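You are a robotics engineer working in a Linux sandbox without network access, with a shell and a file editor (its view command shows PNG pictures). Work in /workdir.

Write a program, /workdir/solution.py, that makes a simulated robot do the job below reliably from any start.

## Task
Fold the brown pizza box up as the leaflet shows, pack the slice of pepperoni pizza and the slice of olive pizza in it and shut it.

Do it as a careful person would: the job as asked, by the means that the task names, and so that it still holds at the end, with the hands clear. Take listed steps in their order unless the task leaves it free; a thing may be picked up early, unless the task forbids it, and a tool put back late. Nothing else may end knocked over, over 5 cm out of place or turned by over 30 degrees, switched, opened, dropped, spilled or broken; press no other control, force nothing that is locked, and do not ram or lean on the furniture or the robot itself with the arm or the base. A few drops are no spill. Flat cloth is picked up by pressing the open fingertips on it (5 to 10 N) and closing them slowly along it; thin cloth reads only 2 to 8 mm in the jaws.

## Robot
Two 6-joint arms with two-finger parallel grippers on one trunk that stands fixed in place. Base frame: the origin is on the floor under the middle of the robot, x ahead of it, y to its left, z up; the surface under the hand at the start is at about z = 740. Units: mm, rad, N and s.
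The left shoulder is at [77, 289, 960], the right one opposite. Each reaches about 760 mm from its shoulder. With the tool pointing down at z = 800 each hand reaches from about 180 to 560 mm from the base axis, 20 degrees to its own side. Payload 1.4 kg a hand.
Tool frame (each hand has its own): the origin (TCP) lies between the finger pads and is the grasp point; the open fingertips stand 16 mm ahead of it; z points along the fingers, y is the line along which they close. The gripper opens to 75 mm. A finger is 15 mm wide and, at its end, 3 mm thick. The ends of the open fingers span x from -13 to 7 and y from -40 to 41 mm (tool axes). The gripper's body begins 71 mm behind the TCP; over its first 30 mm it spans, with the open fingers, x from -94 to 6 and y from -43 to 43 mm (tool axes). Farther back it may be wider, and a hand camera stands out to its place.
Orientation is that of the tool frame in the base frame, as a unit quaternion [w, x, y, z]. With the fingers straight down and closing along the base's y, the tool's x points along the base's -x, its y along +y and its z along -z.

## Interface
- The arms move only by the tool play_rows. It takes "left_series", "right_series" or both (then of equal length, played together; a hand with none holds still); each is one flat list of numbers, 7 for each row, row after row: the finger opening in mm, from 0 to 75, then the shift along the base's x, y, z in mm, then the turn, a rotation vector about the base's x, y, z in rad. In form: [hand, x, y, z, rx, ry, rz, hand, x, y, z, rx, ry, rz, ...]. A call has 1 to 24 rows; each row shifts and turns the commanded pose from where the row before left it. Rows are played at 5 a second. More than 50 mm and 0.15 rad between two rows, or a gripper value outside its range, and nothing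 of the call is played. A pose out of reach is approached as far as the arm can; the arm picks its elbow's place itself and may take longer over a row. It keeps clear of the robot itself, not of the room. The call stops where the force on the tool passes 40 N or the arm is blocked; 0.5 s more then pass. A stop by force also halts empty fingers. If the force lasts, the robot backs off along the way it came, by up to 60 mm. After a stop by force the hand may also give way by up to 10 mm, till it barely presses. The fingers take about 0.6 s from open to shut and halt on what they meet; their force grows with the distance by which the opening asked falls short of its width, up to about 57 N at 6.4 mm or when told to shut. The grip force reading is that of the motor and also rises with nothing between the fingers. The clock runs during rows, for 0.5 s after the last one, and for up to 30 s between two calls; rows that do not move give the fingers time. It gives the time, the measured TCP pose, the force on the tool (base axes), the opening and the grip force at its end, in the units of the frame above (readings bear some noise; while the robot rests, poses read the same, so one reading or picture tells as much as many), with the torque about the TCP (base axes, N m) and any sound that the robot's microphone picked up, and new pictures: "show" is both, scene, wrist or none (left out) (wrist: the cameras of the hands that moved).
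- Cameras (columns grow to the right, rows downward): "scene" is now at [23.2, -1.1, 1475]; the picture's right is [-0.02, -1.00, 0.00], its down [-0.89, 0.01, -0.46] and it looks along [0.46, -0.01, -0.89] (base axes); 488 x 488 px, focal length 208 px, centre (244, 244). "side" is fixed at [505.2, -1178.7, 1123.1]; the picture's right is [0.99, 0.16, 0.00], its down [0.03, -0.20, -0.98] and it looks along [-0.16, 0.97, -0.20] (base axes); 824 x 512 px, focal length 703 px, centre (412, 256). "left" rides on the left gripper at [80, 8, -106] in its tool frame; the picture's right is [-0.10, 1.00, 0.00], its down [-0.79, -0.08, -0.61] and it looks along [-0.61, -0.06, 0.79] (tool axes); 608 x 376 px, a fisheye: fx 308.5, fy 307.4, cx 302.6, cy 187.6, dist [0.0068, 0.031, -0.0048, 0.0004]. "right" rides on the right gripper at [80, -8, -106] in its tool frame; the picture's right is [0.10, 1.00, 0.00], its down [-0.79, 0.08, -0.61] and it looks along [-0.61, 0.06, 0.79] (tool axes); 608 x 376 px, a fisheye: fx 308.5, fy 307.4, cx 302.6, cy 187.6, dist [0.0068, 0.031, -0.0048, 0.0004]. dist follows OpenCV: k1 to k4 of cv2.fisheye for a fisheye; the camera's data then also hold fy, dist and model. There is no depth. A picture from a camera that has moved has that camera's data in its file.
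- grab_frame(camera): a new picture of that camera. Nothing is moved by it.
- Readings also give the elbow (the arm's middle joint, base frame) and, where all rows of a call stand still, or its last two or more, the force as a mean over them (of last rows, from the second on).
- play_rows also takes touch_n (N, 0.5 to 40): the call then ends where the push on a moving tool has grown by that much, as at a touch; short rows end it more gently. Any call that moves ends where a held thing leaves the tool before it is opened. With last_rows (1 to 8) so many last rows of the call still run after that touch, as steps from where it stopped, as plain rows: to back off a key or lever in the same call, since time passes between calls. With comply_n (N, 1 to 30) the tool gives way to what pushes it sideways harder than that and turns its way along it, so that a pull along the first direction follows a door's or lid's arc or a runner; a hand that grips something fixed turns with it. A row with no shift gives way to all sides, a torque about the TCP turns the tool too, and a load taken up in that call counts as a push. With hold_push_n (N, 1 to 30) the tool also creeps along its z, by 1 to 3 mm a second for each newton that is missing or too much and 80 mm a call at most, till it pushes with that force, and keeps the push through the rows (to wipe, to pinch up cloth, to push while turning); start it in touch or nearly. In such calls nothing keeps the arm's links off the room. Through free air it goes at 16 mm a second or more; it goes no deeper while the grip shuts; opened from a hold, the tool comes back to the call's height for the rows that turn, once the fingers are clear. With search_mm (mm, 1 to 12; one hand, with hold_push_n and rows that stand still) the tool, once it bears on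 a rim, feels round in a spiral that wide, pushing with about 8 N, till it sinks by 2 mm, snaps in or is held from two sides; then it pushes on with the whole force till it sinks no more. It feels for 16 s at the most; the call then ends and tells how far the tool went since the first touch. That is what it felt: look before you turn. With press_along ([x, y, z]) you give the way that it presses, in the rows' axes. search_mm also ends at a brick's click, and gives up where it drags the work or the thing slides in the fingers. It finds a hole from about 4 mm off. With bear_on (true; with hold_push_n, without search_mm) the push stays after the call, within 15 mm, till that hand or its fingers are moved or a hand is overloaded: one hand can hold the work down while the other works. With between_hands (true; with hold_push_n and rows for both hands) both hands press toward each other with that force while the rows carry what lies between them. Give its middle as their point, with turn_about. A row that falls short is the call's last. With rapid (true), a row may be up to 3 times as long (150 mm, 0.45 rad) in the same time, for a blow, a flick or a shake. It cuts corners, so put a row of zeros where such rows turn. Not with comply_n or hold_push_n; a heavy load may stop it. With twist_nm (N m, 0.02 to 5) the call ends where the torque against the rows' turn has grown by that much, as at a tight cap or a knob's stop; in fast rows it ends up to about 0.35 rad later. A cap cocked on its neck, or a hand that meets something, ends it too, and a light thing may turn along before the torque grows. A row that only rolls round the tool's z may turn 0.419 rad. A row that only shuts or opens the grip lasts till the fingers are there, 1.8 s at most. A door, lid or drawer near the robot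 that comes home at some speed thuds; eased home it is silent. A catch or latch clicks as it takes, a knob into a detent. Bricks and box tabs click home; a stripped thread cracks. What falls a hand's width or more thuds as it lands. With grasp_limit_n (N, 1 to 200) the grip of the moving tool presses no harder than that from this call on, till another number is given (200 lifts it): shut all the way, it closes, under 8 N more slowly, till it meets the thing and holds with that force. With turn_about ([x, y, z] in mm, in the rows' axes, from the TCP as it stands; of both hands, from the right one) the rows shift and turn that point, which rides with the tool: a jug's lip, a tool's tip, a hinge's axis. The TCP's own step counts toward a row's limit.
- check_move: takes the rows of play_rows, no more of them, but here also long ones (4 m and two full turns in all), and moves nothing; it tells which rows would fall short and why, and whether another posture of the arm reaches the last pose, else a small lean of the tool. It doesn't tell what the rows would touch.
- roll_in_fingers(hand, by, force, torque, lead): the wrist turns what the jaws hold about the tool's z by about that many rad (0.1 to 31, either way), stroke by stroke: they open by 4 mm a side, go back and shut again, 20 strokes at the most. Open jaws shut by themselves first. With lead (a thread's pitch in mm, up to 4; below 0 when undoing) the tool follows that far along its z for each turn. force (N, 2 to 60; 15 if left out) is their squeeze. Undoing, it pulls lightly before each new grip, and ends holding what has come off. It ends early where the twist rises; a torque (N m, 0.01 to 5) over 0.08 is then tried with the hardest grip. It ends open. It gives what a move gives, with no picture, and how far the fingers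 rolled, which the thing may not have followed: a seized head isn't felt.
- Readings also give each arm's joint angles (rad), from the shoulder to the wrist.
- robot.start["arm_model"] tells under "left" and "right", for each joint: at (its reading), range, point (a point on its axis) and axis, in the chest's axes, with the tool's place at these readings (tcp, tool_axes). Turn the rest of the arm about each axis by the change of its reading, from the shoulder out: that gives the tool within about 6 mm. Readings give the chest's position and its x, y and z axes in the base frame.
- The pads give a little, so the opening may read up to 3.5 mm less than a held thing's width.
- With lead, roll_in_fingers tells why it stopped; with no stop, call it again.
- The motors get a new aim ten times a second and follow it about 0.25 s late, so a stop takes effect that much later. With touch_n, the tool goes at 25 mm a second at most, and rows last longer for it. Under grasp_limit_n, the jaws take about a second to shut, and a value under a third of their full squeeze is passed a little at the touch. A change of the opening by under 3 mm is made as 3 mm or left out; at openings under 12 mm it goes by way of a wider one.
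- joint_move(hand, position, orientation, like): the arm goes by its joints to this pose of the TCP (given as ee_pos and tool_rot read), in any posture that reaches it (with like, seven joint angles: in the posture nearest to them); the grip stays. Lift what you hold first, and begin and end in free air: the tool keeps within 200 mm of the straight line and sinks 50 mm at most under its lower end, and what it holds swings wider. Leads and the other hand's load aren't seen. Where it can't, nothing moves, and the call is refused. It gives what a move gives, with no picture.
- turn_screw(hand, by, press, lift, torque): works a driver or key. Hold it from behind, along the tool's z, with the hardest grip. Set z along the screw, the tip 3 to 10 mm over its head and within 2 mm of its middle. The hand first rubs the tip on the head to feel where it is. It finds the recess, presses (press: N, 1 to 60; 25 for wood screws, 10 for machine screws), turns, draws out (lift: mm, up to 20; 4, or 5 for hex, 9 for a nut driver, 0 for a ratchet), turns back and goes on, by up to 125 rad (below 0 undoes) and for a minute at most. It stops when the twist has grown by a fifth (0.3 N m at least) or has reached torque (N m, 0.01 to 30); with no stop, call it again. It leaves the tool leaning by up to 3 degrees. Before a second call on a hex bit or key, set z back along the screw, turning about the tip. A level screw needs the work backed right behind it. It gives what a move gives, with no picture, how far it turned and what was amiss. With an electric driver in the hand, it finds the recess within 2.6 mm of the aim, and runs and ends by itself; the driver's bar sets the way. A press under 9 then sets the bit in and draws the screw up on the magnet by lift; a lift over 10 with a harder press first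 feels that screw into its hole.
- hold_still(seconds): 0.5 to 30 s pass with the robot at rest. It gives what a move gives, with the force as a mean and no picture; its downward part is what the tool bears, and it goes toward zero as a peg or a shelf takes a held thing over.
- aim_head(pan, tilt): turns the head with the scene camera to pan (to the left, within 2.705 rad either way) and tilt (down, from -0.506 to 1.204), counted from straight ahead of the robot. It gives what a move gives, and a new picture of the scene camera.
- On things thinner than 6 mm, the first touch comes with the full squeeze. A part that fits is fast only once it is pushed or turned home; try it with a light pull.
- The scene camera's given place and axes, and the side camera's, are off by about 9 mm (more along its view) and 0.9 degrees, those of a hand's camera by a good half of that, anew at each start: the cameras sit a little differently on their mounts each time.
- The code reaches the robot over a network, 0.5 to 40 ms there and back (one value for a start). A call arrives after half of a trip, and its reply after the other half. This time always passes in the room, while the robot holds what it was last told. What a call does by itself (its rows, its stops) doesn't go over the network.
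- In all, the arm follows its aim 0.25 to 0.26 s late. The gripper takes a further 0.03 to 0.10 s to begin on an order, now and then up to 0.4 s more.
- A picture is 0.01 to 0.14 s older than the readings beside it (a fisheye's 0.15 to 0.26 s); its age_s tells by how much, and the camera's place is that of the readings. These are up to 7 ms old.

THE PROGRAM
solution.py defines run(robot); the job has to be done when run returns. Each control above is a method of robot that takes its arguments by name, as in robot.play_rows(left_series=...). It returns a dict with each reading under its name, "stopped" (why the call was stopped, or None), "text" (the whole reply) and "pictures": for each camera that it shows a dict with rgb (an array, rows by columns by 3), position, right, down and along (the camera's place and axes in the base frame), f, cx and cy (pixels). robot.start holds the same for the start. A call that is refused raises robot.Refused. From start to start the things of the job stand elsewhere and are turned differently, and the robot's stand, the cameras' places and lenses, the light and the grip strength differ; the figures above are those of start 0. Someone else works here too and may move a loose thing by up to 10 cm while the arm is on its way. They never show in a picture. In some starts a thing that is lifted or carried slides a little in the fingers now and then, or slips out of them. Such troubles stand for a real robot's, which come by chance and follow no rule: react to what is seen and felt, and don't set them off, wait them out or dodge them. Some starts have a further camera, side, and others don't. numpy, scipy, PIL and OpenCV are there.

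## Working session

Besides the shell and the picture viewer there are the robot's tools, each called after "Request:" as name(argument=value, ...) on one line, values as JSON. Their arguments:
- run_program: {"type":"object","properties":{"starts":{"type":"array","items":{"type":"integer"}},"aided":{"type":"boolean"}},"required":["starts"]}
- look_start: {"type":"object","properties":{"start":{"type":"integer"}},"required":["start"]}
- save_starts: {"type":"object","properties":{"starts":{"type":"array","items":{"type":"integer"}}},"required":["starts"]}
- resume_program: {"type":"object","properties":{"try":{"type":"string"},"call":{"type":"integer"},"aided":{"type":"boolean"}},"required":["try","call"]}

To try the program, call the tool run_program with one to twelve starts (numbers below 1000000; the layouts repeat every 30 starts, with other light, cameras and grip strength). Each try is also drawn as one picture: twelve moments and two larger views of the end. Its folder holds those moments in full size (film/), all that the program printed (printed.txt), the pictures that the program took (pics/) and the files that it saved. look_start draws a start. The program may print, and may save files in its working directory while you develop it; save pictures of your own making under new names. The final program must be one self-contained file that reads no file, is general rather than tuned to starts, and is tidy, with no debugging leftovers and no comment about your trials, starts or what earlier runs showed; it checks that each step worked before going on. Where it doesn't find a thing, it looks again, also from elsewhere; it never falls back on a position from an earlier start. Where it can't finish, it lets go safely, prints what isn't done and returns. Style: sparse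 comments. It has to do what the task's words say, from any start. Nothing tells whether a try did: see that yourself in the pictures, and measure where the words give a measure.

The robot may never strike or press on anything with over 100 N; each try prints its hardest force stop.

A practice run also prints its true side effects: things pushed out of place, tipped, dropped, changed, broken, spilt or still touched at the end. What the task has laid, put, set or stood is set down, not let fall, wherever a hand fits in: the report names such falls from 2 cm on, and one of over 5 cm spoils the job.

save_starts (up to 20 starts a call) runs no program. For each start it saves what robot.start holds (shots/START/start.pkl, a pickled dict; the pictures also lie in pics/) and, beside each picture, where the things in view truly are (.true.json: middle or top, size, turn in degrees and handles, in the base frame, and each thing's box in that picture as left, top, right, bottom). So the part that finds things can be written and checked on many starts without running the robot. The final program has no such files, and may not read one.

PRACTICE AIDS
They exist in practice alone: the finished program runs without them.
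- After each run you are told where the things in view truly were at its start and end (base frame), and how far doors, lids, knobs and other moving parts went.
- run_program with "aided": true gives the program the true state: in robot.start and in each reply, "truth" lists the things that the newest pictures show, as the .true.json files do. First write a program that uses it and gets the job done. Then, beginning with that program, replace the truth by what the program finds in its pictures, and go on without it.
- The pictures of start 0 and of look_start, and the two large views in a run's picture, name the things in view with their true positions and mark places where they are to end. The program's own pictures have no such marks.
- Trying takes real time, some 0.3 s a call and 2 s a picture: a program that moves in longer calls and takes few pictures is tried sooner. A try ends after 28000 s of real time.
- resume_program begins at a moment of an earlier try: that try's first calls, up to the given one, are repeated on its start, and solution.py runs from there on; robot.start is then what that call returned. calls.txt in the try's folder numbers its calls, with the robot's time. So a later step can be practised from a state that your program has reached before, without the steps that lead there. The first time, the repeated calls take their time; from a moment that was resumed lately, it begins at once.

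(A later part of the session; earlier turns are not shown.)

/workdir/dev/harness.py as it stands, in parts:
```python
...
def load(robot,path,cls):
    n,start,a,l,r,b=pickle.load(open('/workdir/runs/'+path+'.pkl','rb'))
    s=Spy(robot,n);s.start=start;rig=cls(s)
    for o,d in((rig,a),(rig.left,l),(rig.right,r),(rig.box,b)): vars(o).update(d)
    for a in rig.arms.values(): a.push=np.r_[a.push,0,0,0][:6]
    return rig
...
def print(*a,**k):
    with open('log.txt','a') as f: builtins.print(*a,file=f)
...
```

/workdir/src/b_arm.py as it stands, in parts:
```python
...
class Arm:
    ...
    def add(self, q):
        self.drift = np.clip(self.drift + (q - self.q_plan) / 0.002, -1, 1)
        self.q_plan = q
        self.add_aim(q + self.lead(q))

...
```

```bash
cd /workdir && cat src/a_geo.py src/b_arm.py src/d_rig.py
```

```text
import cv2
import numpy as np
from scipy.ndimage import gaussian_filter, map_coordinates
from scipy.optimize import least_squares
from scipy.spatial.transform import Rotation

TABLE = 740.0
CARD = 2.8
TIP = 16.0
JOINTS = [0, 1, 3, 4, 5, 6]
X, Y, Z = np.eye(3)
DOWN = np.diag([-1.0, 1.0, -1.0])
rad, deg, norm = np.radians, np.degrees, np.linalg.norm


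class Failed(Exception):
    pass


def vec(*values):
    return np.array(values, float)


def unit(v):
    return v / (norm(v, axis=-1, keepdims=True) + 1e-12)


def cross(a, b):
    a, b = np.asarray(a), np.asarray(b)
    return a[..., [1, 2, 0]] * b[..., [2, 0, 1]] - a[..., [2, 0, 1]] * b[..., [1, 2, 0]]


def turn(axis, angle):
    x, y, z = axis
    k = np.array([[0, -z, y], [z, 0, -x], [-y, x, 0.0]])
    return np.eye(3) + np.sin(angle) * k + (1 - np.cos(angle)) * k @ k


def rot_exp(v):
    angle = norm(v)
    return turn(v / angle, angle) if angle > 1e-12 else np.eye(3)


def rot_log(r):
    v = vec(r[2, 1] - r[1, 2], r[0, 2] - r[2, 0], r[1, 0] - r[0, 1]) / 2
    s, c = norm(v), (np.trace(r) - 1) / 2
    if c < -0.99:
        return Rotation.from_matrix(r).as_rotvec()
    return v if s < 1e-9 else v * np.arctan2(s, c) / s


def wrap(angle):
    return (angle + np.pi) % (2 * np.pi) - np.pi


class Chain:
    """Nominal kinematics of one arm; its end frame sits at the fingertips."""

    def __init__(self, start, side):
        model, chest = start["arm_model"][side], vec(*start["chest position"])
        self.at = np.array(model["at"])[JOINTS]
        self.low, self.high = np.array(model["range"])[JOINTS].T
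        self.points = np.array(model["point"])[JOINTS] + chest
        self.axes = unit(np.array(model["axis"])[JOINTS])
        self.rot = Rotation.from_matrix(np.array(model["tool_axes"]).T).as_matrix()
        self.tip = vec(*model["tcp"]) + chest + TIP * self.rot[:, 2]

    def frames(self, q):
        r, t, points, axes = np.eye(3), np.zeros(3), [], []
        for point, axis, angle in zip(self.points, self.axes, q - self.at):
            points.append(r @ point + t)
            axes.append(r @ axis)
            r = r @ turn(axis, angle)
            t = points[-1] - r @ point
        return r @ self.tip + t, r @ self.rot, np.array(points), np.array(axes)

    def pose(self, q):
        return self.frames(q)[:2]

    def jacobian(self, q):
        p, _, points, axes = self.frames(q)
        return np.vstack([cross(axes, p - points).T, axes.T])

    def solve(self, p, r, q, low, high, weight=100.0):
        """Joint angles for a pose; where it can't be had, the place goes before the lean."""
        scale = vec(1, 1, 1, weight, weight, weight)
        q = np.clip(q, low, high)
        for _ in range(30):
            now, rot, points, axes = self.frames(q)
            error = np.r_[p - now, rot_log(r @ rot.T)] * scale
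            jac = np.vstack([cross(axes, now - points).T, axes.T]) * scale[:, None]
            for _ in range(3):
                step = np.linalg.solve(jac.T @ jac + 4 * np.eye(6), jac.T @ error)
                stuck = ((q <= low) & (step < 0)) | ((q >= high) & (step > 0))
                if not stuck.any():
                    break
                jac[:, stuck] = 0
            size = np.abs(step).max()
            if size < 2e-4:
                break
            q = np.clip(q + step * min(1, 0.5 / size), low, high)
        return q, norm(error[:3]), norm(error[3:]) / weight


class View:
    """One picture with its lens and its camera's pose."""

    def __init__(self, picture, name):
        self.name, self.rgb = name, np.asarray(picture["rgb"])
        self.p = vec(*picture["position"])
        axes = np.array([picture["right"], picture["down"], picture["along"]], float)
        self.r = Rotation.from_matrix(axes.T).as_matrix()
        self.given = self.p, self.r
        self.focal = vec(picture["f"], picture.get("fy", picture["f"]))
        self.centre = vec(picture["cx"], picture["cy"]) - 0.5
        self.fisheye = picture.get("model") == "fisheye"
        self.dist = np.r_[np.ravel(picture.get("dist", [])), np.zeros(5)]

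    def bend(self, angle):
        return angle * np.polyval([*self.dist[3::-1], 1], angle * angle)

    def pixel(self, points):
        c = (points - self.p) @ self.r
        if self.fisheye:
            radius = np.hypot(c[..., 0], c[..., 1]) + 1e-9
            flat = c[..., :2] * (self.bend(np.arctan2(radius, c[..., 2])) / radius)[..., None]
        else:
            flat = c[..., :2] / np.maximum(c[..., 2:], 1e-3)
        return flat * self.focal + self.centre

    def ray(self, pixels):
        flat = (np.asarray(pixels, float) - self.centre) / self.focal
        radius = norm(flat, axis=-1, keepdims=True) + 1e-9
        angles = np.linspace(0, 1.6, 400)
        angle = np.interp(radius, self.bend(angles), angles) if self.fisheye else np.arctan(radius)
        return np.concatenate([flat / radius * np.sin(angle), np.cos(angle)], -1) @ self.r.T

    def ground(self, pixels, height):
        ray = self.ray(pixels)
        return self.p + ray * (height - self.p[2]) / np.minimum(ray[..., 2:], -1e-3)

    def inside(self, pixels, border=3):
        rows, cols = self.rgb.shape[:2]
        return ((pixels >= border) & (pixels <= vec(cols, rows) - 1 - border)).all(-1)

    def colours(self, points):
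        u = self.pixel(points).astype("f4")
        return cv2.remap(self.rgb, u[..., 0], u[..., 1], cv2.INTER_LINEAR), self.inside(u)


def mirrored(half):
    return half + [(-x, y) for x, y in half[::-1]]


def cut_panels():
    """name: parent, a point on the crease, the way out from it, outline (flat, anticlockwise)."""
    panels = {
        "base": (None, (0, 0), (0, 0), mirrored([(86.5, -91.5), (86.5, 91.5)])),
        "front": ("base", (0, -91.5), (0, -1), mirrored([(88, -139.7), (88, -91.5)])),
        "top": ("front", (0, -139.7), (0, -1), mirrored([(84, -146.5), (84, -139.7)])),
        "inner": ("top", (0, -146.5), (0, -1), mirrored(
            [(30, -191), (32, -193.7), (64, -193.7), (65.5, -191), (81.7, -191), (84, -146.5)])),
        "back": ("base", (0, 91.5), (0, 1), mirrored([(86.3, 91.5), (86.3, 139.7)])),
        "lid": ("back", (0, 139.7), (0, 1), mirrored([(82, 139.7), (82, 312.8)])),
        "flap": ("lid", (0, 312.8), (0, 1), mirrored([(78, 312.8), (66, 353.5)])),
    }
    paired = {
        "side": ("base", (86.5, 0), (1, 0),
                 [(86.5, -88.3), (134.7, -88.3), (134.7, 88.3), (86.5, 88.3)]),
        "front ear": ("side", (111, -88.3), (0, -1),
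                      [(90, -146.5), (124, -146.5), (133, -129), (133, -88.3), (90, -88.3)]),
        "back ear": ("side", (111, 88.3), (0, 1),
                     [(89.7, 88.3), (132.7, 88.3), (132.7, 124.5), (123.5, 144), (89.7, 144)]),
        "wing": ("lid", (82, 226), (1, 0),
                 [(82, 146.5), (90, 148.3), (100, 154), (107, 162.5), (113, 172), (122, 191),
                  (122, 290.5), (82, 306.4)]),
    }
    for sign in (1, -1):
        for name, (parent, point, out, outline) in paired.items():
            panels[name, sign] = (
                (parent, sign) if parent in paired else parent,
                (sign * point[0], point[1]), (sign * out[0], out[1]),
                [(sign * x, y) for x, y in outline[::sign]])
    return {name: (parent, vec(*point, 0), vec(*out, 0), np.c_[outline, np.zeros(len(outline))])
            for name, (parent, point, out, outline) in panels.items()}


PANELS = cut_panels()
HINGES = list(PANELS)[1:]


def panel_frames(place, angles):
    frames = {"base": (vec(place[0], place[1], TABLE + CARD / 2), turn(Z, place[2]))}
    for name, angle in zip(HINGES, angles):
        parent, point, out, _ = PANELS[name]
        p, r = frames[parent]
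        own = r @ turn(cross(out, Z), angle)
        frames[name] = p + r @ point - own @ point, own
    return frames
LINK_MASS = vec(1.47, 0.98, 0.47, 0.40, 0.75)
STIFFNESS = vec(80, 80, 80, 10, 10, 10) * 1e3
JOINT_MARGIN = vec(0.1, 0.1, 0.36, 0.08, 0.1, 0.06)
HOME = vec(0.4, 0.7, 1.5, 0.9, 1.57, 0.0)


class Arm:
    """One arm: its error model, its planned rows, and the pose that it was last told."""

    # Joint offsets, joint gains, backlash, shift of the base, shift and turn of the camera.
    MEAN = np.r_[np.zeros(12), vec(-3, -1, 0, -1, 0, -1.5) / 1e3, np.zeros(9)]
    SPREAD = np.r_[vec(20, 25, 25, 45, 45, 50) / 1e3, np.full(6, 0.01), np.full(6, 0.0012),
                   2, 2, 4, np.full(3, 6.0), np.full(3, 0.009)]

    def __init__(self, start, side):
        self.side, self.sign = side, 1 if side == "left" else -1
        self.chain = Chain(start, side)
        self.errors = self.MEAN.copy()
        self.read(start)
        self.told = self.chain.pose(self.q)
        self.q_told, self.q_plan = self.q.copy(), self.q.copy()
        self.drift, self.rows = np.zeros(6), []
        self.opening, self.push = 75.0, np.zeros(6)
        view = View(start["pictures"][side], side)
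        w, x, y, z = start[side + "_tool_rot"]
        r = Rotation.from_quat([x, y, z, w]).as_matrix()
        self.mount = r.T @ (view.p - start[side + "_ee_pos"]) - TIP * Z, r.T @ view.r

    def read(self, reply):
        self.q = np.array(reply[self.side + "_joint angles"])[JOINTS]
        self.width = reply[self.side + "_width"]
        self.force = vec(*reply.get(self.side + "_mean force", reply[self.side + "_force"]))

    def true_joints(self, q, errors):
        return q + errors[:6] + errors[6:12] * (q - HOME) + errors[12:18] * self.drift

    def pose(self, q=None, errors=None):
        errors = self.errors if errors is None else errors
        p, r = self.chain.pose(self.true_joints(self.q if q is None else q, errors))
        return p + errors[18:21], r

    def camera(self, q=None, errors=None):
        errors = self.errors if errors is None else errors
        p, r = self.pose(q, errors)
        return p + r @ (self.mount[0] + errors[21:24]), r @ rot_exp(errors[24:]) @ self.mount[1]

    def solve(self, p, r, seed=None, weight=60.0):
        e, chain = self.errors, self.chain
        low, high, seed = (self.true_joints(q, e) for q in (
            chain.low + JOINT_MARGIN, chain.high - JOINT_MARGIN,
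            self.q_plan if seed is None else seed))
        q, miss, lean = chain.solve(p - e[18:21], r, seed, low, high, weight)
        return (q - self.true_joints(np.zeros(6), e)) / (1 + e[6:12]), miss, lean

    def dead_band(self, q):
        """How far each joint trails its aim through friction."""
        p, r, points, axes = self.chain.frames(q)
        centres = np.vstack([(points[1:4] + points[2:5]) / 2, points[5], p + r @ vec(-35, 0, -100)])
        load = abs(LINK_MASS @ cross(centres - points[1], 9.81e-3 * Z) @ axes[1])
        return vec(5, 3 + 2.1 * load, 15, 13, 10, 9) / 1e3

    def lead(self, q):
        press = self.chain.jacobian(q).T @ self.push / STIFFNESS
        return self.drift * self.dead_band(q) + press

    def add_aim(self, aim):
        aim = np.clip(aim, self.chain.low + 0.03, self.chain.high - vec(1, 1, 9, 1, 1, 1) * 0.03)
        last = self.rows[-1][0] if self.rows else self.q_told
        (p0, r0), (p1, r1) = self.chain.pose(last), self.chain.pose(aim)
        count = int(max(norm(p1 - p0) / 45, norm(rot_log(r1 @ r0.T)) / 0.135)) + 1
        self.rows += [(last + (aim - last) * (i + 1) / count, self.opening) for i in range(count)]

    def add(self, q):
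        self.drift = np.clip(self.drift + (q - self.q_plan) / 0.002, -1, 1)
        self.q_plan = q
        self.add_aim(q + self.lead(q))

    def line(self, p=None, r=None, opening=None, push=None, step=30.0, rows=1):
        """Plan a straight move of the fingertips; push is the force to press with at its end."""
        p0, r0 = self.pose(self.q_plan)
        p, r = p0 if p is None else p, r0 if r is None else r
        spin = rot_log(r @ r0.T)
        pushes = self.push, self.push if push is None else np.r_[push, 0, 0, 0][:6]
        openings = self.opening, self.opening if opening is None else opening
        count = int(max(rows, np.ceil(norm(p - p0) / step), np.ceil(norm(spin) / 0.11)))
        for t in np.arange(1, count + 1) / count:
            self.push = pushes[0] + (pushes[1] - pushes[0]) * t
            self.opening = openings[0] + (openings[1] - openings[0]) * t
            self.add(self.solve(p0 + (p - p0) * t, rot_exp(spin * t) @ r0)[0])

    def wait(self, rows):
        last = self.rows[-1][0] if self.rows else self.q_told
        self.rows += [(last, self.opening)] * rows

    def trim(self):
        """Plan a row that takes up what the joints still lack."""
        error = self.q_plan - self.q
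        moved = np.abs(error) > 0.0015
        onward = error * self.drift > 0
        full = np.abs(self.drift) > 0.9
        self.drift = np.where(moved, np.sign(error), self.drift)
        aim = np.where(onward & full, self.q_told + error, self.q_plan + self.lead(self.q_plan))
        self.add_aim(np.where(moved, aim, self.q_told))

    def series(self, count):
        self.wait(max(0, count - len(self.rows)))
        values = []
        for self.q_told, opening in self.rows[:count]:
            p, r = self.chain.pose(self.q_told)
            shift = p - TIP * r[:, 2] - self.told[0] + TIP * self.told[1][:, 2]
            values += [np.clip(opening, 0, 75), *shift, *rot_log(r @ self.told[1].T)]
            self.told = p, r
        del self.rows[:count]
        return [float(v) for v in values]

    def forget_plan(self):
        self.rows, self.push, self.drift = [], np.zeros(6), np.zeros(6)
        self.q_told, self.q_plan = self.q.copy(), self.q.copy()
        self.told = self.chain.pose(self.q)
def attitude(heading, lean=(0, 0)):
    """The tool pointing down, turned by heading; lean (degrees) is the way the wrist goes over."""
    return rot_exp(rad(cross(Z, vec(*lean[:2], 0)))) @ turn(Z, rad(heading)) @ DOWN


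class Rig:
    """Both arms and the cameras."""

    def __init__(self, robot):
        self.robot = robot
        self.left, self.right = Arm(robot.start, "left"), Arm(robot.start, "right")
        self.arms = {"left": self.left, "right": self.right}
        self.box = Tracker(self.arms)

    def play(self, **options):
        while any(arm.rows for arm in self.arms.values()):
            count = min(24, max(len(arm.rows) for arm in self.arms.values()))
            series = {side + "_series": arm.series(count)
                      for side, arm in self.arms.items() if arm.rows}
            reply = self.robot.play_rows(**series, **options)
            for arm in self.arms.values():
                arm.read(reply)
            if reply["stopped"]:
                for side, arm in self.arms.items():
                    if side + "_series" in series:
                        arm.forget_plan()
                return False
        return True

    def settle(self, arm, within=1.5):
        self.play()
        for _ in range(3):
            if norm(arm.pose()[0] - arm.pose(arm.q_plan)[0]) < within:
                break
            arm.trim()
            arm.wait(1)
            self.play()

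    def picture(self, camera):
        return self.box.aim(View(self.robot.grab_frame(camera=camera)["pictures"][camera], camera))
```

```bash
cd /workdir && cat src/c_track.py dev/harness.py exp/qc.py exp/f1.py exp/e11.py exp/e13.py dev/mk.sh dev/log.sh dev/mont.py
```

```text
def edge_samples(step=5.0):
    """Points on the cut edges and creases: panel, place, direction, and the panel across."""
    names, rows = list(PANELS), []
    for name, (parent, point, out, outline) in PANELS.items():
        children = [child for child in HINGES if PANELS[child][0] == name]
        for a, b in zip(outline, np.roll(outline, -1, 0)):
            if any(max(abs((v - PANELS[c][1]) @ PANELS[c][2]) for v in (a, b)) < 0.1
                   for c in children):
                continue
            crease = parent and max(abs((v - point) @ out) for v in (a, b)) < 0.1
            count = int(norm(b - a) / step)
            for t in (np.arange(count) + 0.5) / max(count, 1):
                rows.append([names.index(name), *(a + (b - a) * t), *unit(b - a),
                             names.index(parent) if crease else -1])
    rows = np.array(rows)
    return rows[:, 0].astype(int), rows[:, 1:4], rows[:, 4:7], rows[:, 7].astype(int)


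def carried_by(name):
    return [] if name == "base" else [name] + carried_by(PANELS[name][0])


SAMPLES = edge_samples()
CARRIES = np.array([[hinge in carried_by(name) for hinge in HINGES] for name in PANELS])
HULLS = [cv2.convexHull(panel[3][:, :2].astype("f4"))[:, 0].astype(float)
         for panel in PANELS.values()]


def cast(frames, origin, rays):
    """How far along each ray each panel lies; inf where the ray misses it."""
    hits = []
    for (p, r), hull in zip(frames.values(), HULLS):
        start, way = (origin - p) @ r, rays @ r
        far = -start[2] / np.where(np.abs(way[:, 2]) < 1e-9, 1e-9, way[:, 2])
        spot = start[:2] + way[:, :2] * far[:, None]
        outward = (np.roll(hull, -1, 0) - hull) @ np.array([[0, -1], [1, 0]])
        within = (spot @ outward.T <= (hull * outward).sum(1)).all(1)
        hits.append(np.where(within & (far > 0), far, np.inf))
    return np.array(hits).T


def sample(image, pixels):
    return map_coordinates(image, [pixels[..., 1], pixels[..., 0]], order=1, mode="nearest")


class Tracker:
    """A Kalman filter over the box's place and folds and the errors of arms and cameras."""

    PLACE, FOLDS = slice(0, 3), slice(3, 17)
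    CAMERAS = {"left": slice(17, 44), "right": slice(44, 71), "scene": slice(71, 77)}

    def __init__(self, arms):
        self.arms = arms
        self.x = np.r_[np.zeros(17), Arm.MEAN, Arm.MEAN, np.zeros(6)]
        spread = np.r_[15, 15, 0.05, np.full(14, 1e-3), Arm.SPREAD, Arm.SPREAD,
                       9, 9, 14, np.full(3, 0.015)]
        self.cov = np.diag(spread ** 2)

    def adopt(self, x, cov):
        self.x, self.cov = x, cov
        for side, arm in self.arms.items():
            arm.errors = x[self.CAMERAS[side]].copy()

    def frames(self):
        return panel_frames(self.x[self.PLACE], self.x[self.FOLDS])

    def angle(self, name):
        return deg(self.x[3 + HINGES.index(name)])

    def spread(self, name):
        return deg(np.sqrt(np.diag(self.cov)[3 + HINGES.index(name)]))

    def reset(self, index, value, spread):
        self.x[index], self.cov[index], self.cov[:, index] = value, 0, 0
        self.cov[index, index] = spread ** 2

    def expect(self, name, angle, spread):
        self.reset(3 + HINGES.index(name), rad(angle), rad(spread))

    def loosen(self, shift):
        self.cov[:3, :3] += np.diag(vec(shift, shift, shift / 150) ** 2)

    def camera(self, view, x):
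        errors, play = x[self.CAMERAS[view.name]], np.r_[x[77:], np.zeros(6)][:6]
        if view.name in self.arms:
            arm = self.arms[view.name]
            return arm.camera(arm.q + play, errors)
        return view.given[0] + errors[:3], rot_exp(errors[3:]) @ view.given[1]

    def aim(self, view):
        view.p, view.r = self.camera(view, self.x)
        return view

    def camera_twists(self, view, x):
        p, r = self.camera(view, x)
        twists = np.zeros((len(x), 6))
        for i in [*range(77)[self.CAMERAS[view.name]], *range(77, len(x))]:
            p1, r1 = self.camera(view, x + 1e-4 * (np.arange(len(x)) == i))
            spin = rot_log(r1 @ r.T) / 1e-4
            twists[i] = -np.r_[(p1 - p) / 1e-4 + cross(p, spin), spin]
        return twists

    def edges(self, view, x, twists):
        """The box's visible edges in the picture, and how they shift with the state."""
        view.p, view.r = self.camera(view, x)
        frames = panel_frames(x[self.PLACE], x[self.FOLDS])
        panel, spot, way, across = SAMPLES
        origins, rots = (np.array(v) for v in zip(*frames.values()))
        point = origins[panel] + np.einsum("nij,nj->ni", rots[panel], spot)
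        along, normal = np.einsum("nij,nj->ni", rots[panel], way), rots[panel][:, :, 2]
        out = cross(along, normal)
        facing = (unit(view.p - point) * normal).sum(1)
        hits = cast(frames, view.p, unit(point - view.p))
        rows = np.arange(len(panel))
        hits[rows, panel] = hits[rows, np.where(across < 0, panel, across)] = np.inf
        seen = hits.min(1) > norm(point - view.p, axis=1) - 1.5
        point = point + normal * np.sign(facing)[:, None] * CARD / 2
        pixel = view.pixel(point)
        slopes = np.stack([view.pixel(point + axis * 0.1) - pixel for axis in np.eye(3)], -1) * 10
        side = unit(np.einsum("nij,nj->ni", slopes, along)) @ np.array([[0, 1], [-1, 0]])
        gain = np.einsum("ni,nij->nj", side, slopes)
        flip = np.sign((gain * out).sum(1))[:, None]
        side, gain = side * flip, gain * flip
        twists = twists.copy()
        twists[:3] = [*X, 0, 0, 0], [*Y, 0, 0, 0], [*cross(origins[0], Z), *Z]
        for i, name in enumerate(HINGES):
            (p, r), (_, pivot, outward, _) = frames[name], PANELS[name]
            axis = r @ cross(outward, Z)
            twists[3 + i] = np.r_[cross(p + r @ pivot, axis), axis]
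        jac = np.c_[gain, cross(point, gain)] @ twists.T
        jac[:, self.FOLDS] *= CARRIES[panel]
        scale = norm(gain, axis=1)
        beyond = view.ray(pixel + side * (2 + 5 * scale)[:, None])
        outline = (across < 0) & np.isinf(cast(frames, view.p, beyond).min(1))
        flat = (across >= 0) & ((normal * rots[across][:, :, 2]).sum(1) > 0.97)
        flat &= ~np.isin(panel, [list(PANELS).index(name) for name in ("top", "inner")])
        keep = seen & view.inside(pixel, 5) & (outline | flat) & (np.abs(facing) > 0.12)
        return {"pixel": pixel[keep], "side": side[keep], "jac": jac[keep], "panel": panel[keep],
                "outline": outline[keep], "flat": flat[keep], "scale": (gain * out).sum(1)[keep]}

    @staticmethod
    def match(layers, edges, reach):
        """Search across each edge for its place in the picture."""
        brown, light = layers
        steps = np.linspace(-1, 1, 49 if reach.max() > 8 else 25)
        offsets = reach[:, None] * steps

        def at(image, shift):
            moved = offsets + np.reshape(shift, (-1, 1))
            return sample(image, edges["pixel"][:, None] + edges["side"][:, None] * moved[..., None])

        rim = (at(brown, -1) - at(brown, 1)) / (at(light, -3) + 20) * (at(light, 4) > 55)
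        wide = np.maximum(edges["scale"] * 4, 2)
        middle = (at(light, 0) + at(light, wide / 4) + at(light, -wide / 4)) / 3
        groove = 4 * (np.minimum(at(light, -wide), at(light, wide)) - middle) / (middle + 20)
        groove *= at(brown, 0) > 0.3 * middle
        score = np.where(edges["outline"][:, None], rim, groove * (reach < 12)[:, None])
        best = (score * (1 - 0.3 * steps ** 2)).argmax(1)
        rows = np.arange(len(best))
        return offsets[rows, best], (score[rows, best] > 0.1) & (np.abs(steps[best]) < 1)

    def update(self, view):
        image = gaussian_filter(view.rgb.astype("f4"), (0.7, 0.7, 0))
        layers = image[..., 0] - image[..., 2], image.mean(2)
        prior = np.r_[self.x, np.zeros(6)]
        cov = np.diag(np.r_[np.zeros(77), np.full(6, 0.002 ** 2)])
        cov[:77, :77] = self.cov
        root = np.linalg.cholesky(cov + 1e-14 * np.eye(83))
        x, twists = prior, self.camera_twists(view, prior)
        for share in (3, 2, 1.3, 0.8, 0.5, 0.3, 0.15, 0, 0):
            edges = self.edges(view, x, twists)
            if len(edges["pixel"]) < 12:
                return 0.0
            jac = edges["jac"] @ root
            reach = np.clip(np.minimum(norm(jac, axis=1), 20) * share, 3, None)
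            shift, found = self.match(layers, edges, reach)
            wanted, miss = shift + edges["jac"] @ (x - prior), shift
            for power in (1, 1, 2, 2):
                weight = found / (1 + (miss * 3 / reach) ** 2) ** power / (reach / 2) ** 2
                info = np.eye(83) + (jac.T * weight) @ jac
                step = np.linalg.solve(info, (jac.T * weight) @ wanted)
                miss = wanted - jac @ step
            x = prior + root @ step
        view.p, view.r = self.camera(view, x)
        view.edges, view.good = edges, found & (np.abs(miss) < 1.5)
        self.adopt(x[:77], (root @ np.linalg.solve(info, root.T))[:77, :77])
        return view.good.mean()

    def see_fingertips(self, view):
        """The open fingertips in the picture tell where the camera sits on the hand."""
        arm = self.arms[view.name]
        value = gaussian_filter(view.rgb.max(2).astype("f4"), 0.6)
        tips = np.array([[6, sign * (arm.width / 2 + 1), 0] for sign in (-1, 1)])

        def predict(x):
            view.p, view.r = self.camera(view, x)
            p, r = arm.pose(errors=x[self.CAMERAS[arm.side]])
            return view.pixel(p + tips @ r.T).ravel()

        seen = []
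        for u in predict(self.x).reshape(2, 2):
            left, top = int(u[0]) - 45, int(u[1]) - 45
            patch = cv2.resize(value[top:top + 110, left:left + 90], None, fx=4, fy=4,
                               interpolation=cv2.INTER_CUBIC)
            level = (np.percentile(patch[-40:], 10) + np.median(patch[:120])) / 2
            labels = cv2.connectedComponents((patch < level).astype("u1"))[1]
            rows, cols = np.nonzero(labels == np.bincount(labels[-1], minlength=2)[1:].argmax() + 1)
            if len(rows) < 500:
                return False
            end = (rows > rows.min() + 4) & (rows < rows.min() + 12)
            if rows.min() == 0 or not 4 < np.ptp(cols[end]) < 48:
                return False
            seen += [left + (cols[end].mean() + 0.5) / 4 - 0.5, top + rows.min() / 4 - 0.5]
        x = self.x
        for _ in range(3):
            now, jac = predict(x), np.zeros((4, 77))
            for i in range(77)[self.CAMERAS[arm.side]][21:]:
                jac[:, i] = (predict(x + 1e-4 * (np.arange(77) == i)) - now) / 1e-4
            error = seen - now + jac @ (x - self.x)
            doubt = np.linalg.inv(jac @ self.cov @ jac.T + 0.6 * np.eye(4))
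            gain = self.cov @ jac.T @ doubt
            x = self.x + gain @ error
        if error @ doubt @ error > 30:
            return False
        self.adopt(x, self.cov - gain @ jac @ self.cov)
        return True
import pickle,time,os
class Spy:
    KNOWN=('stopped','text','clock','truth','pictures','taken','chest','head pan','left_','right_','left joints allow','right joints allow','stops so far')
    strict=True
    def __init__(s,robot,n=0):
        s.r=robot;s.start=robot.start;s.Refused=robot.Refused;s.n=n;s.log=[];s.truth={};s.clock=0;s.fresh=set();s.t0=time.time();s.note(robot.start)
    def note(s,r):
        s.clock=r.get('clock',s.clock);s.last=r
        for t in r.get('truth',[]): s.truth[t['name']]=dict(t,clock=s.clock)
    def __getattr__(s,name):
        f=getattr(s.r,name)
        def g(**kw):
            try: r=f(**kw)
            except s.Refused as e:
                print('  [refused]',name,e);raise
            s.n+=1;s.note(r)
            if r.get('stopped'): print(f'  [{s.n} stopped]',r['stopped'])
            for k in r:
                if not k.startswith(s.KNOWN): print(f'  [{s.n}]',k,str(r[k])[:200])
            s.log.append((s.n,name,kw,{k:v for k,v in r.items() if k not in('pictures','text')}))
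            if s.strict and (r.get('stopped') or any('out of reach' in k for k in r)): raise RuntimeError('abort')
            return r
        return g
TN={'front':'front wall','top':'wall top','inner':'inner wall','back':'back wall','lid':'lid','flap':'lid flap'}
for _s,_n in((1,'right'),(-1,'left')):
    TN.update({('side',_s):_n+' side',('front ear',_s):_n+' front ear',('back ear',_s):_n+' back ear',('wing',_s):_n+' lid wing'})
def short(n): return n if isinstance(n,str) else ''.join(w[0] for w in n[0].split())+('+' if n[1]>0 else '-')
def truth(rig,tag='',cams=('side',),adopt=False):
    s=rig.robot
    for c in cams:
        try: r=s.grab_frame(camera=c)
        except s.Refused: continue
        os.makedirs('v',exist_ok=True);cv2.imwrite(f'v/{s.n:04d}_{c}_{tag}.png',r['pictures'][c]['rgb'][...,::-1])
    o=f'T {s.n} {s.clock:.0f}s {tag}:'
    b=s.truth.get('brown pizza box')
    if b and b['clock']==s.clock:
        o+=f" box {b['centre']} {b['yaw']} t{b['tilt']}"
    for h in HINGES:
        t=s.truth.get('brown pizza box '+TN[h])
        if t and t['clock']==s.clock:
            if abs(t['now'])>.5: o+=f" {short(h)}={t['now']:.0f}"
            if adopt: rig.box.expect(h,t['now'],1)
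        else: o+=f' {short(h)}?'
    print(o)
def draw(rig,view,tag=''):
    if not hasattr(view,'edges'): return
    I=view.rgb[...,::-1].copy()
    for u,g in zip(view.edges['pixel'],view.good): cv2.circle(I,(int(round(u[0])),int(round(u[1]))),1,(0,255,0) if g else (0,0,255),-1)
    os.makedirs('d',exist_ok=True);cv2.imwrite(f'd/{rig.robot.n:04d}_{view.name}{tag}.png',I)
def save(rig,tag):
    s=rig.robot
    if s.log and s.log[-1][1]!='play_rows': rig.left.wait(1);rig.play()
    def flat(o):
        d={k:v for k,v in vars(o).items() if k not in('robot','arms','left','right','box','chain') and not callable(v)}
        return d
    pickle.dump((s.n,s.start,flat(rig),flat(rig.left),flat(rig.right),flat(rig.box)),open(f'{tag}.pkl','wb'))
    print('SAVED',tag,'call',s.n)
def load(robot,path,cls):
    n,start,a,l,r,b=pickle.load(open('/workdir/runs/'+path+'.pkl','rb'))
    s=Spy(robot,n);s.start=start;rig=cls(s)
    for o,d in((rig,a),(rig.left,l),(rig.right,r),(rig.box,b)): vars(o).update(d)
    for a in rig.arms.values(): a.push=np.r_[a.push,0,0,0][:6]
    return rig
np.set_printoptions(precision=1,suppress=True,linewidth=200)
import builtins
def print(*a,**k):
    with open('log.txt','a') as f: builtins.print(*a,file=f)
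def rep(rig,a,tag=''):
    o,B=rig.box.frames()['base'];p,r=a.pose();z=-(B.T@r)[:,2]
    print('  ',a.side[0],tag,B.T@(p-o),'plan',B.T@(a.pose(a.q_plan)[0]-o),'lean',deg(np.arcsin(z[:2])),'F',B.T@a.force,'w',a.width,rig.robot.last.get(a.side+'_grip_force'))
def ang(rig,h):
    t=rig.robot.truth.get('brown pizza box '+TN[h]);return t['now'] if t and t['clock']==rig.robot.clock else None
def wforce(a):
    J=a.chain.jacobian(a.q)[:3];tau=(a.q_told-a.q)*STIFFNESS;w=1/(a.dead_band(a.q)*STIFFNESS)
    return np.linalg.lstsq(J.T*w[:,None],tau*w,rcond=None)[0]
def quick_cal(rig):
    s=rig.robot;b=s.truth['brown pizza box'];rig.box.x[:3]=*b['centre'][:2],rad(b['yaw'])
    for i,v in enumerate((.5,.5,.008)): rig.box.cov[i,i]=v*v
    o,B=rig.box.frames()['base']
    L,R=rig.left,rig.right
    R.line(vec(300,-400,980),DOWN,75)
    for arm,views in((L,[((30,0,170),0,(0,0)),((20,120,130),50,(0,0)),((10,-40,100),-60,(-15,0)),((80,100,70),0,(-20,15)),((-40,0,80),10,(10,-15))]),
                     (R,[((0,-60,150),50,(-10,-15)),((-40,-80,100),0,(0,-20)),((0,-40,90),100,(-20,-20)),((20,-120,70),70,(0,0))])):
        for p,h,l in views:
            arm.line(o+B@vec(*p),B@attitude(h,l),75);arm.wait(3);rig.play()
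            v=rig.picture(arm.side);t=rig.box.see_fingertips(v);q=rig.box.update(v);draw(rig,v)
            print(arm.side,t,round(q,2),arm.pose()[0]-arm.pose(arm.q_plan)[0],arm.errors[:6]*1000,arm.errors[18:24])
        if arm is L: L.line(vec(300,420,980),DOWN,75);rig.play()
def sync(rig,tag='',cams=('left',)):
    truth(rig,tag,cams,True);b=rig.robot.truth['brown pizza box']
    piv=[(rig.robot.truth.get('brown pizza box '+TN[h]),h) for h in('front','back',('side',1),('side',-1))]
    a=[(np.array(t['pivot'][:2]),PANELS[h][1][:2]) for t,h in piv if t and t['clock']==b['clock']]+[(np.array(b['centre'][:2]),np.zeros(2))]
    def res(x): return np.r_[np.concatenate([x[:2]+turn(Z,x[2])[:2,:2]@q-p for p,q in a]),deg(x[2])-b['yaw']]
    rig.box.x[:3]=least_squares(res,[*b['centre'][:2],rad(b['yaw'])]).x
    return rig.box.frames()['base']
class Pin:
    def __init__(s,rig,arm,H,along=0,flip=None):
        s.rig,s.arm,s.H=rig,arm,H
        p,r=rig.box.frames()[PANELS[H][0]];s.u=r@PANELS[H][2];s.u[2]=0;s.u=unit(s.u);s.e=cross(s.u,Z)
        s.c=p+r@PANELS[H][1]+along*s.e;s.c[2]=TABLE
        h=np.arctan2(s.e[1],s.e[0]);az=np.arctan2(*(s.c-arm.chain.points[0])[1::-1])
        if flip is None: flip=abs(wrap(h-az))>np.pi/2
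        s.h=deg(h)+180*flip
    def pose(s,lean,w,a,z):
        A=attitude(s.h,s.u*lean);y=A[:,1]*np.sign(A[:,1]@s.u)
        return s.c-a*s.u+z*Z+y*(w/2+1.25),A,-y*(w/2+1.25)
    def put(s,lean,w,a,z=CARD,wc=None,N=0,M=0,share=1,inw=0,**k):
        p,A,arm=s.pose(lean,w,a,z)
        s.arm.line(p,A,w if wc is None else wc,push=np.r_[-N*Z-inw*s.u,cross(arm*share,-N*Z)+M*s.e],**k)
    def now(s):
        L=s.arm;p,r=L.pose();y=r[:,1]*np.sign(r[:,1]@s.u);F=np.array([s.u,Z])
        return F@(p-y*(L.width/2+1.25)-s.c),F@(p+y*(L.width/2+1.25)-s.c),deg(np.arcsin(-r[:,2]@s.u))
    def st(s,t):
        L=s.arm;a,b_,l=s.now();b=s.rig.robot.truth['brown pizza box']
        print('  ',t,'pin',a,'out',b_,f'lean {l:.1f} w',L.width,'g',s.rig.robot.last.get(L.side+'_grip_force'),'F',-np.array([s.u,Z])@L.force,'ang',ang(s.rig,s.H),b['centre'],b['yaw'],b['tilt'])
def goto(rig,arm,p,A,w=None,high=860):
    p0,r0=arm.pose(arm.q_plan)
    if p0[2]<high: arm.line(vec(*p0[:2],high),push=(0,0,0))
    top=vec(*p[:2],max(high,p[2]));az=np.arctan2(*(top-arm.chain.points[0])[1::-1])
    h=np.arctan2(-A[1,0],-A[0,0])
    q,m,l=arm.solve(top,A,vec(-az,.7,1.5,.9,1.57,np.clip(wrap(h-az),-1.9,1.9)))
    if m>1 or l>.02: print('  goto miss',m,l,q)
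    q0=arm.q_plan.copy();n=int(np.abs(q-q0).max()/.11)+1
    if w is not None: arm.opening=w
    for i in range(n): arm.add(q0+(q-q0)*(i+1)/n)
    arm.line(p,A)


def drag(rig,arm,place,at=(0,0),h=0):
    o,B=sync(rig,'drag',(arm.side,));at=vec(*at,0)
    goto(rig,arm,o+B@at+Z*15,B@attitude(h),75);arm.line(o+B@at+Z*2,step=6);arm.line(push=(0,0,-3));arm.wait(1)
    B1=turn(Z,rad(place[2]));goal=vec(*place[:2],o[2])+B1@at+Z*2;d=goal-o-B@at
    arm.line(goal,B1@attitude(h),push=unit(d)*1.2-3*Z,step=12);arm.wait(2);arm.line(push=(0,0,0));arm.line(goal+Z*70);rig.play();sync(rig,'dragged',(arm.side,))
def raise_panel(rig,arm,H,L,top,along=0,N=23,flip=None,amax=42):
    P=Pin(rig,arm,H,along,flip)
    goto(rig,arm,*P.pose(5,75,20,70)[:2],75);rig.play()
    for k in range(8):
        sync(rig,'stroke',(arm.side,));th=ang(rig,H)
        if th>.62*(top-16)-7: break
        P=Pin(rig,arm,H,along,flip);c,sn=np.cos(rad(th)),np.sin(rad(th))
        if th<3:
            a=71-L;l0=5.5
            P.put(l0,75,a,60);P.put(l0,75,a,16);rig.settle(arm)
            P.put(l0,75,a,7,step=6);P.put(l0,75,a,5,N=N*.8,share=0,rows=3)
            for i in range(1,8): P.put(l0-i*.5,max(75-3*i,68),a-min(i,2),wc=75-3*i,N=N*.8,share=0);arm.wait(1)
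            rig.play(grasp_limit_n=9);P.st('light')
            if arm.width>56:
                w=arm.width;a=w+1-L
                P.put(0,w,a,wc=w-9,N=N,inw=2);arm.wait(3)
                for l in range(-2,-19,-2): P.put(l,w,a,wc=w-9,N=N,M=min(270,-l*25),inw=3)
                rig.play(grasp_limit_n=16);P.st('rolled')
        else:
            a=min(69-L*c,amax)
            P.put(1,75,a,60);P.put(1,75,a,14);rig.settle(arm)
            w=a+L*c;P.put(1,75,a,3,step=6);P.put(0,75,a,N=N,rows=3)
            if th<50:
                P.put(-2,w,a,wc=w-8,N=N);arm.wait(3);rig.play(grasp_limit_n=8);P.st('touch')
                a=np.clip(arm.width+.5-L*c,a-5,a+5);h=L*sn
                for t in rad(np.arange(th+5,140,5)):
                    x,z=a+L*np.cos(t),L*np.sin(t);d=np.hypot(x,z);l=deg(np.arctan2(z,x)-np.arcsin(min(1,h/d)));w=np.sqrt(d*d-h*h)
                    P.put(-l,w-1,a,wc=w-5,N=N,M=min(270,l*25),inw=3)
                    if l>31: break
                rig.play();P.st(('stuck',round(deg(t)),round(w)));t0=deg(t)
            else: t0=th+10;l=0
            if t0-l>36:
                for t in rad(np.r_[np.arange(t0+8,top,8),top]):
                    x,z=a+L*np.cos(t),L*np.sin(t);l=min(33,l+8)
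                    if deg(t)<90+l: w=x*np.cos(rad(l))+z*np.sin(rad(l))
                    else:
                        r=min(.65*L,a*np.sin(rad(33))/np.sin(t-rad(33)));x,z=a+r*np.cos(t)+2*np.sin(t),r*np.sin(t)-2*np.cos(t)-1.4
                        if r<19: break
                        l=deg(np.arctan2(z,x));w=np.hypot(x,z)-2
                    P.put(-l,w,a,N=N,M=270,inw=3)
                arm.wait(2);rig.play(grasp_limit_n=14);P.st(('swept',round(deg(t)),round(w)))
                P.put(-15,min(75,a+L*.55),a,N=12,rows=5)
        p,A=arm.pose(arm.q_plan);arm.line(opening=min(75,max(arm.width,arm.opening)+6),rows=1);arm.wait(1);arm.line(push=(0,0,0),rows=2);arm.line(p-A[:,2]*15+Z*10);P.put(0,arm.opening,a,75);rig.play()
def run(robot):
    rig=load(robot,'008_start22/cal',Rig)
    L,R=rig.left,rig.right
    R.line(vec(300,-300,900),DOWN);rig.play()
    drag(rig,L,(365,110,0))
    raise_panel(rig,L,('side',1),48.2,145);save(rig,'side1')
    raise_panel(rig,L,('side',-1),48.2,145)
    sync(rig,'end',('side','left'));save(rig,'sides')
def run(robot):
    rig=load(robot,'018_start22/side1',Rig);rig.robot.strict=False
    arm=rig.left;H=('side',1);sync(rig)
    P=Pin(rig,arm,H,0);w=60
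    P.put(0,w,12,60);P.put(0,w,12,12);rig.settle(arm)
    P.put(0,w,12,3,step=6);P.put(0,w,12,N=10,rows=2);P.put(0,3,4,wc=0,N=10,M=200,rows=8);arm.wait(2);rig.play(grasp_limit_n=30);P.st('pinch')
    P.put(0,3,-110,8,wc=0,N=0,rows=4);rig.play();P.st('moved');sync(rig,'m',('left','side'));P=Pin(rig,arm,H,0)
    P.put(0,3,4,wc=0,N=8);P.put(0,70,4,N=8,rows=8);P.put(0,70,20,15,rows=2);P.put(-10,75,42,15);rig.play();sync(rig,'m');P=Pin(rig,arm,H,0)
    a=44
    P.put(-12,75,a,3);P.put(-12,75,a,N=22,rows=3);rig.play();P.st('dn')
    for l,w in((-15,66),(-20,58),(-25,52),(-30,48),(-30,44),(-30,40),(-30,36),(-30,32),(-30,28),(-35,26),(-40,24),(-45,22),(-50,20),(-55,16),(-55,10),(-55,5)):
        P.put(l,w,a,N=22,M=300,rows=2);arm.wait(1);rig.play(grasp_limit_n=200);P.st((l,w))
    truth(rig,'c',('left','side'))
    P.put(-20,70,a,N=15,rows=10);rig.play();P.st('open')
    P.put(-20,70,a,N=0,rows=2);P.put(0,70,a,70);rig.play();sync(rig,'e',('left','side'));save(rig,'s')
#!/bin/bash
cd /workdir; { for f in src/[a-y]_*.py dev/harness.py "$@"; do cat $f; echo; echo; done; } > solution.py; python3 -c "import solution"
#!/bin/bash
cd /workdir; head -${1:-70} $(dev/last.sh)/log.txt | cut -c1-220
import sys,cv2,numpy as np
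out,cols,sc=sys.argv[1],int(sys.argv[2]),float(sys.argv[3])
ims=[]
for f in sys.argv[4:]:
    rot=f.endswith('@'); f=f.rstrip('@')
    crop=None
    if ':' in f: f,c=f.split(':'); crop=[int(x) for x in c.split(',')]
    im=cv2.imread(f)
    if crop: im=im[crop[1]:crop[3],crop[0]:crop[2]]
    if rot: im=im[::-1,::-1].copy()
    im=cv2.resize(im,None,fx=sc,fy=sc,interpolation=cv2.INTER_CUBIC if sc>1 else cv2.INTER_AREA)
    cv2.putText(im,f.split('/')[-1][:-4],(3,14),0,.5,(0,0,255),1)
    ims.append(im)
h=max(i.shape[0] for i in ims);w=max(i.shape[1] for i in ims)
W=np.zeros((h*((len(ims)+cols-1)//cols),w*cols,3),'u1')
for k,i in enumerate(ims): W[k//cols*h:k//cols*h+i.shape[0],k%cols*w:k%cols*w+i.shape[1]]=i
cv2.imwrite(out,W)
```

View /workdir/start0/pics/000_scene.png

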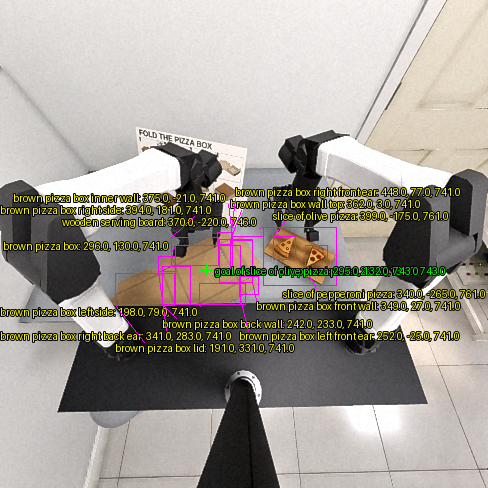

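View /workdir/start0/pics/000_side.png

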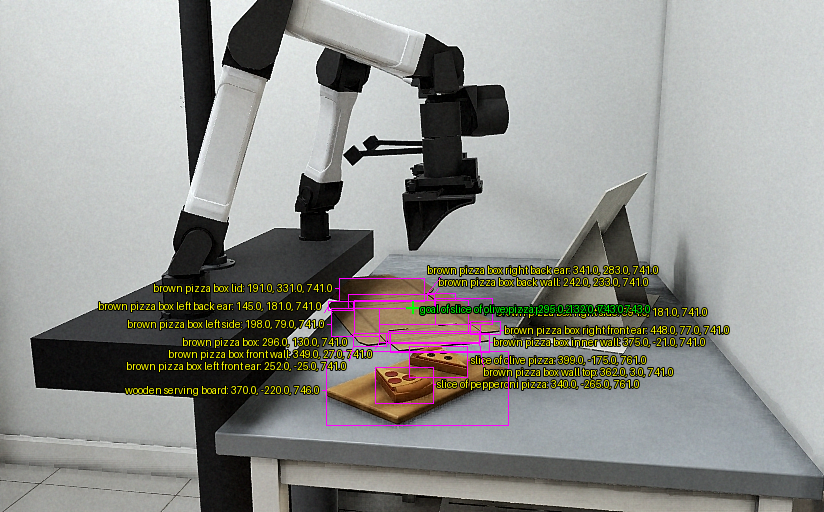

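```bash
cd /workdir && ls shots/22/pics runs | head -50; python3 - <<'E'
import json,glob
f=sorted(glob.glob('shots/22/pics/*.true.json'))
d=json.load(open(f[2]))
d=d if isinstance(d,list) else d.get('things',d)
for t in d: print(json.dumps(t)[:420])
E
```

```text
runs:
003_start8
004_start25
004_start26
005_start14
006_start26
007_start26
008_start22
009_start22
010_start22
011_start22
012_start22
013_start22
014_start22
015_start22
016_start22
017_start22
018_start22
019_start22
020_start22
021_start22
022_start22

shots/22/pics:
000_left.json
000_left.png
000_left.true.json
000_right.json
000_right.png
000_right.true.json
000_scene.json
000_scene.png
000_scene.true.json
000_side.json
000_side.png
000_side.true.json
{"name": "brown pizza box", "centre": [331.0, 124.0, 741.0], "size": [173.0, 183.0, 3.0], "yaw": 3.0, "tilt": 0, "foot_top_z": [740.0, 743.0], "box": [119, 200, 226, 290]}
{"name": "slice of pepperoni pizza", "centre": [505.0, -343.0, 761.0], "size": [65.0, 99.0, 18.0], "yaw": -105.0, "tilt": 0, "foot_top_z": [752.0, 770.0], "box": [391, 300, 407, 316]}
{"name": "brown pizza box inside", "top": [330.0, 125.0, 743.0], "size": [146.0, 146.0], "yaw": 3.0}
{"name": "slice of olive pizza", "centre": [513.0, -236.0, 761.0], "size": [65.0, 99.0, 18.0], "yaw": 77.0, "tilt": 0, "foot_top_z": [752.0, 770.0], "box": [320, 276, 340, 293]}
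{"name": "brown pizza box front wall", "centre": [336.0, 8.0, 741.0], "moves": "turns", "axis": [-1.0, -0.05, 0.0], "pivot": [335.0, 32.0, 741.0], "now": -0.0, "shut_open": [90.0, 0.0], "box": [178, 233, 243, 303]}
{"name": "brown pizza box left side", "centre": [220.0, 119.0, 741.0], "moves": "turns", "axis": [-0.05, 1.0, 0.0], "pivot": [244.0, 120.0, 741.0], "now": 0.0, "shut_open": [90.0, 0.0], "box": [105, 243, 177, 305]}
{"name": "brown pizza box wall top", "centre": [337.0, -19.0, 741.0], "moves": "turns", "axis": [-1.0, -0.05, 0.0], "pivot": [337.0, -16.0, 741.0], "now": -0.0, "shut_open": [90.0, 0.0], "box": [195, 247, 244, 303]}
{"name": "brown pizza box left front ear", "centre": [225.0, 1.0, 741.0], "handles": [[236.0, -21.0, 741.0]], "moves": "turns", "axis": [-1.0, -0.05, 0.0], "pivot": [223.0, 30.0, 741.0], "now": -0.0, "shut_open": [90.0, 0.0], "box": [163, 290, 196, 318]}
{"name": "brown pizza box right side", "centre": [441.0, 129.0, 741.0], "moves": "turns", "axis": [0.05, -1.0, 0.0], "pivot": [417.0, 128.0, 741.0], "now": 0.0, "shut_open": [90.0, 0.0], "box": [183, 195, 238, 232]}
{"name": "wooden serving board", "centre": [509.0, -290.0, 746.0], "size": [140.0, 240.0, 12.0], "yaw": -5.0, "tilt": 0, "foot_top_z": [740.0, 752.0], "box": [301, 239, 423, 355]}
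{"name": "brown pizza box inner wall", "centre": [338.0, -46.0, 741.0], "handles": [[339.0, -62.0, 741.0]], "moves": "turns", "axis": [-1.0, -0.05, 0.0], "pivot": [337.0, -23.0, 741.0], "now": 0.0, "shut_open": [90.0, 0.0], "box": [197, 248, 259, 315]}
{"name": "brown pizza box back wall", "centre": [325.0, 239.0, 741.0], "moves": "turns", "axis": [1.0, 0.05, 0.0], "pivot": [326.0, 215.0, 741.0], "now": -0.0, "shut_open": [90.0, 0.0], "box": [104, 197, 155, 242]}
{"name": "brown pizza box right front ear", "centre": [446.0, 11.0, 741.0], "handles": [[443.0, -12.0, 741.0]], "moves": "turns", "axis": [-1.0, -0.05, 0.0], "pivot": [446.0, 41.0, 741.0], "now": -0.0, "shut_open": [90.0, 0.0], "box": [226, 219, 255, 247]}
{"name": "brown pizza box left back ear", "centre": [215.0, 234.0, 741.0], "handles": [[224.0, 255.0, 741.0]], "moves": "turns", "axis": [1.0, 0.05, 0.0], "pivot": [215.0, 207.0, 741.0], "now": 0.0, "shut_open": [90.0, 0.0], "box": [92, 230, 119, 257]}
{"name": "brown pizza box right back ear", "centre": [436.0, 244.0, 741.0], "handles": [[430.0, 264.0, 741.0]], "moves": "turns", "axis": [1.0, 0.05, 0.0], "pivot": [438.0, 217.0, 741.0], "now": 0.0, "shut_open": [90.0, 0.0]}
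{"name": "brown pizza box lid", "centre": [320.0, 350.0, 741.0], "moves": "turns", "axis": [1.0, 0.05, 0.0], "pivot": [324.0, 263.0, 741.0], "now": 0.0, "shut_open": [90.0, 0.0], "box": [54, 153, 140, 221]}
```

```bash
cd /workdir && ls runs/022_start22 runs/022_start22/v | head -40; python3 - <<'E'
import pickle
s=pickle.load(open('shots/22/start.pkl','rb'))
print(s['arm_model']['left'])
print([k for k in s])
E
```

```text
runs/022_start22:
calls.txt
film
film.png
log.txt
pics
printed.txt
side1.pkl
solution.py
v

runs/022_start22/v:
0023_left_drag.png
0026_left_dragged.png
0028_left_stroke.png
0036_left_stroke.png
0044_left_stroke.png
0052_left_stroke.png
0061_left_stroke.png
0068_left_stroke.png
0075_left_stroke.png
0078_left_stroke.png
{'at': [0.58818, 0.35011, 0.0, 1.53257, 1.25926, 1.55928, 0.57299], 'range': [[-2.58309, 3.01942], [-1.53589, 2.05949], [0.0, 0.0], [0.03491, 3.05433], [-1.53589, 1.53589], [0.03491, 3.10669], [-2.05949, 2.05949]], 'point': [[60.0, 300.0, -40.9], [76.6, 288.9, 0.0], [76.6, 288.9, 0.0], [152.0, 238.6, 248.0], [361.3, 99.0, 229.9], [394.1, 77.1, 155.9], [361.0, 98.7, 120.6]], 'axis': [[0.0, 0.0, -1.0], [0.5549, 0.8319, 0.0], [0.0, 0.0, 0.0], [0.5549, 0.8319, 0.0], [0.5549, 0.8319, 0.0], [0.8319, -0.5549, -0.0004], [0.0067, 0.0093, 0.9999]], 'slides': [False, False, False, False, False, False, False], 'tcp': [316.1, 98.2, -10.1], 'tool_axes': [[-0.9999, 0.0153, 0.0066], [0.0152, 0.9998, -0.0094], [-0.0067, -0.0093, -0.9999]]}
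['stopped', 'text', 'clock', 'left_ee_pos', 'left_tool_rot', 'left_force', 'left_wrist_torque', 'left_width', 'left_grip_force', 'left_joint angles', 'left_elbow', 'right_ee_pos', 'right_tool_rot', 'right_force', 'right_wrist_torque', 'right_width', 'right_grip_force', 'right_joint angles', 'right_elbow', 'chest position', 'chest axes', 'pictures', 'arm_model']
```

```bash
cd /workdir && python3 - <<'E'
import json,glob
seen=set()
for f in sorted(glob.glob('shots/22/pics/*.true.json')):
    d=json.load(open(f))
    d=d if isinstance(d,list) else d.get('things',d)
    for t in d:
        if t['name'] in seen: continue
        seen.add(t['name'])
        if 'wing' in t['name'] or 'flap' in t['name'] or 'leaf' in t['name'] or 'lid' in t['name']: print(json.dumps(t)[:420])
print(seen)
E
ls runs/003_start8 runs/003_start8/pics | head -30; ls runs/021_start22/v
```

```text
{"name": "brown pizza box lid", "centre": [320.0, 350.0, 741.0], "moves": "turns", "axis": [1.0, 0.05, 0.0], "pivot": [324.0, 263.0, 741.0], "now": 0.0, "shut_open": [90.0, 0.0], "box": [436, -53, 626, 144]}
{'brown pizza box back wall', 'brown pizza box left front ear', 'brown pizza box inside', 'brown pizza box right front ear', 'brown pizza box front wall', 'brown pizza box left back ear', 'brown pizza box lid', 'slice of olive pizza', 'brown pizza box right side', 'brown pizza box left side', 'brown pizza box right back ear', 'slice of pepperoni pizza', 'brown pizza box', 'brown pizza box wall top', 'wooden serving board', 'brown pizza box inner wall'}
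runs/003_start8:
calls.txt
film
film.png
pics
printed.txt
solution.py

runs/003_start8/pics:
000_left.json
000_left.png
000_right.json
000_right.png
000_scene.json
000_scene.png
000_side.json
000_side.png
001_left.json
001_left.png
001_scene.json
001_scene.png
003_left.json
003_left.png
004_left.json
004_left.png
006_left.json
006_left.png
007_left.json
007_left.png
008_side.json
0080_left_.png
0087_left_m.png
0088_side_m.png
0090_left_m.png
0108_left_c.png
0109_side_c.png
0112_left_e.png
0113_side_e.png
```

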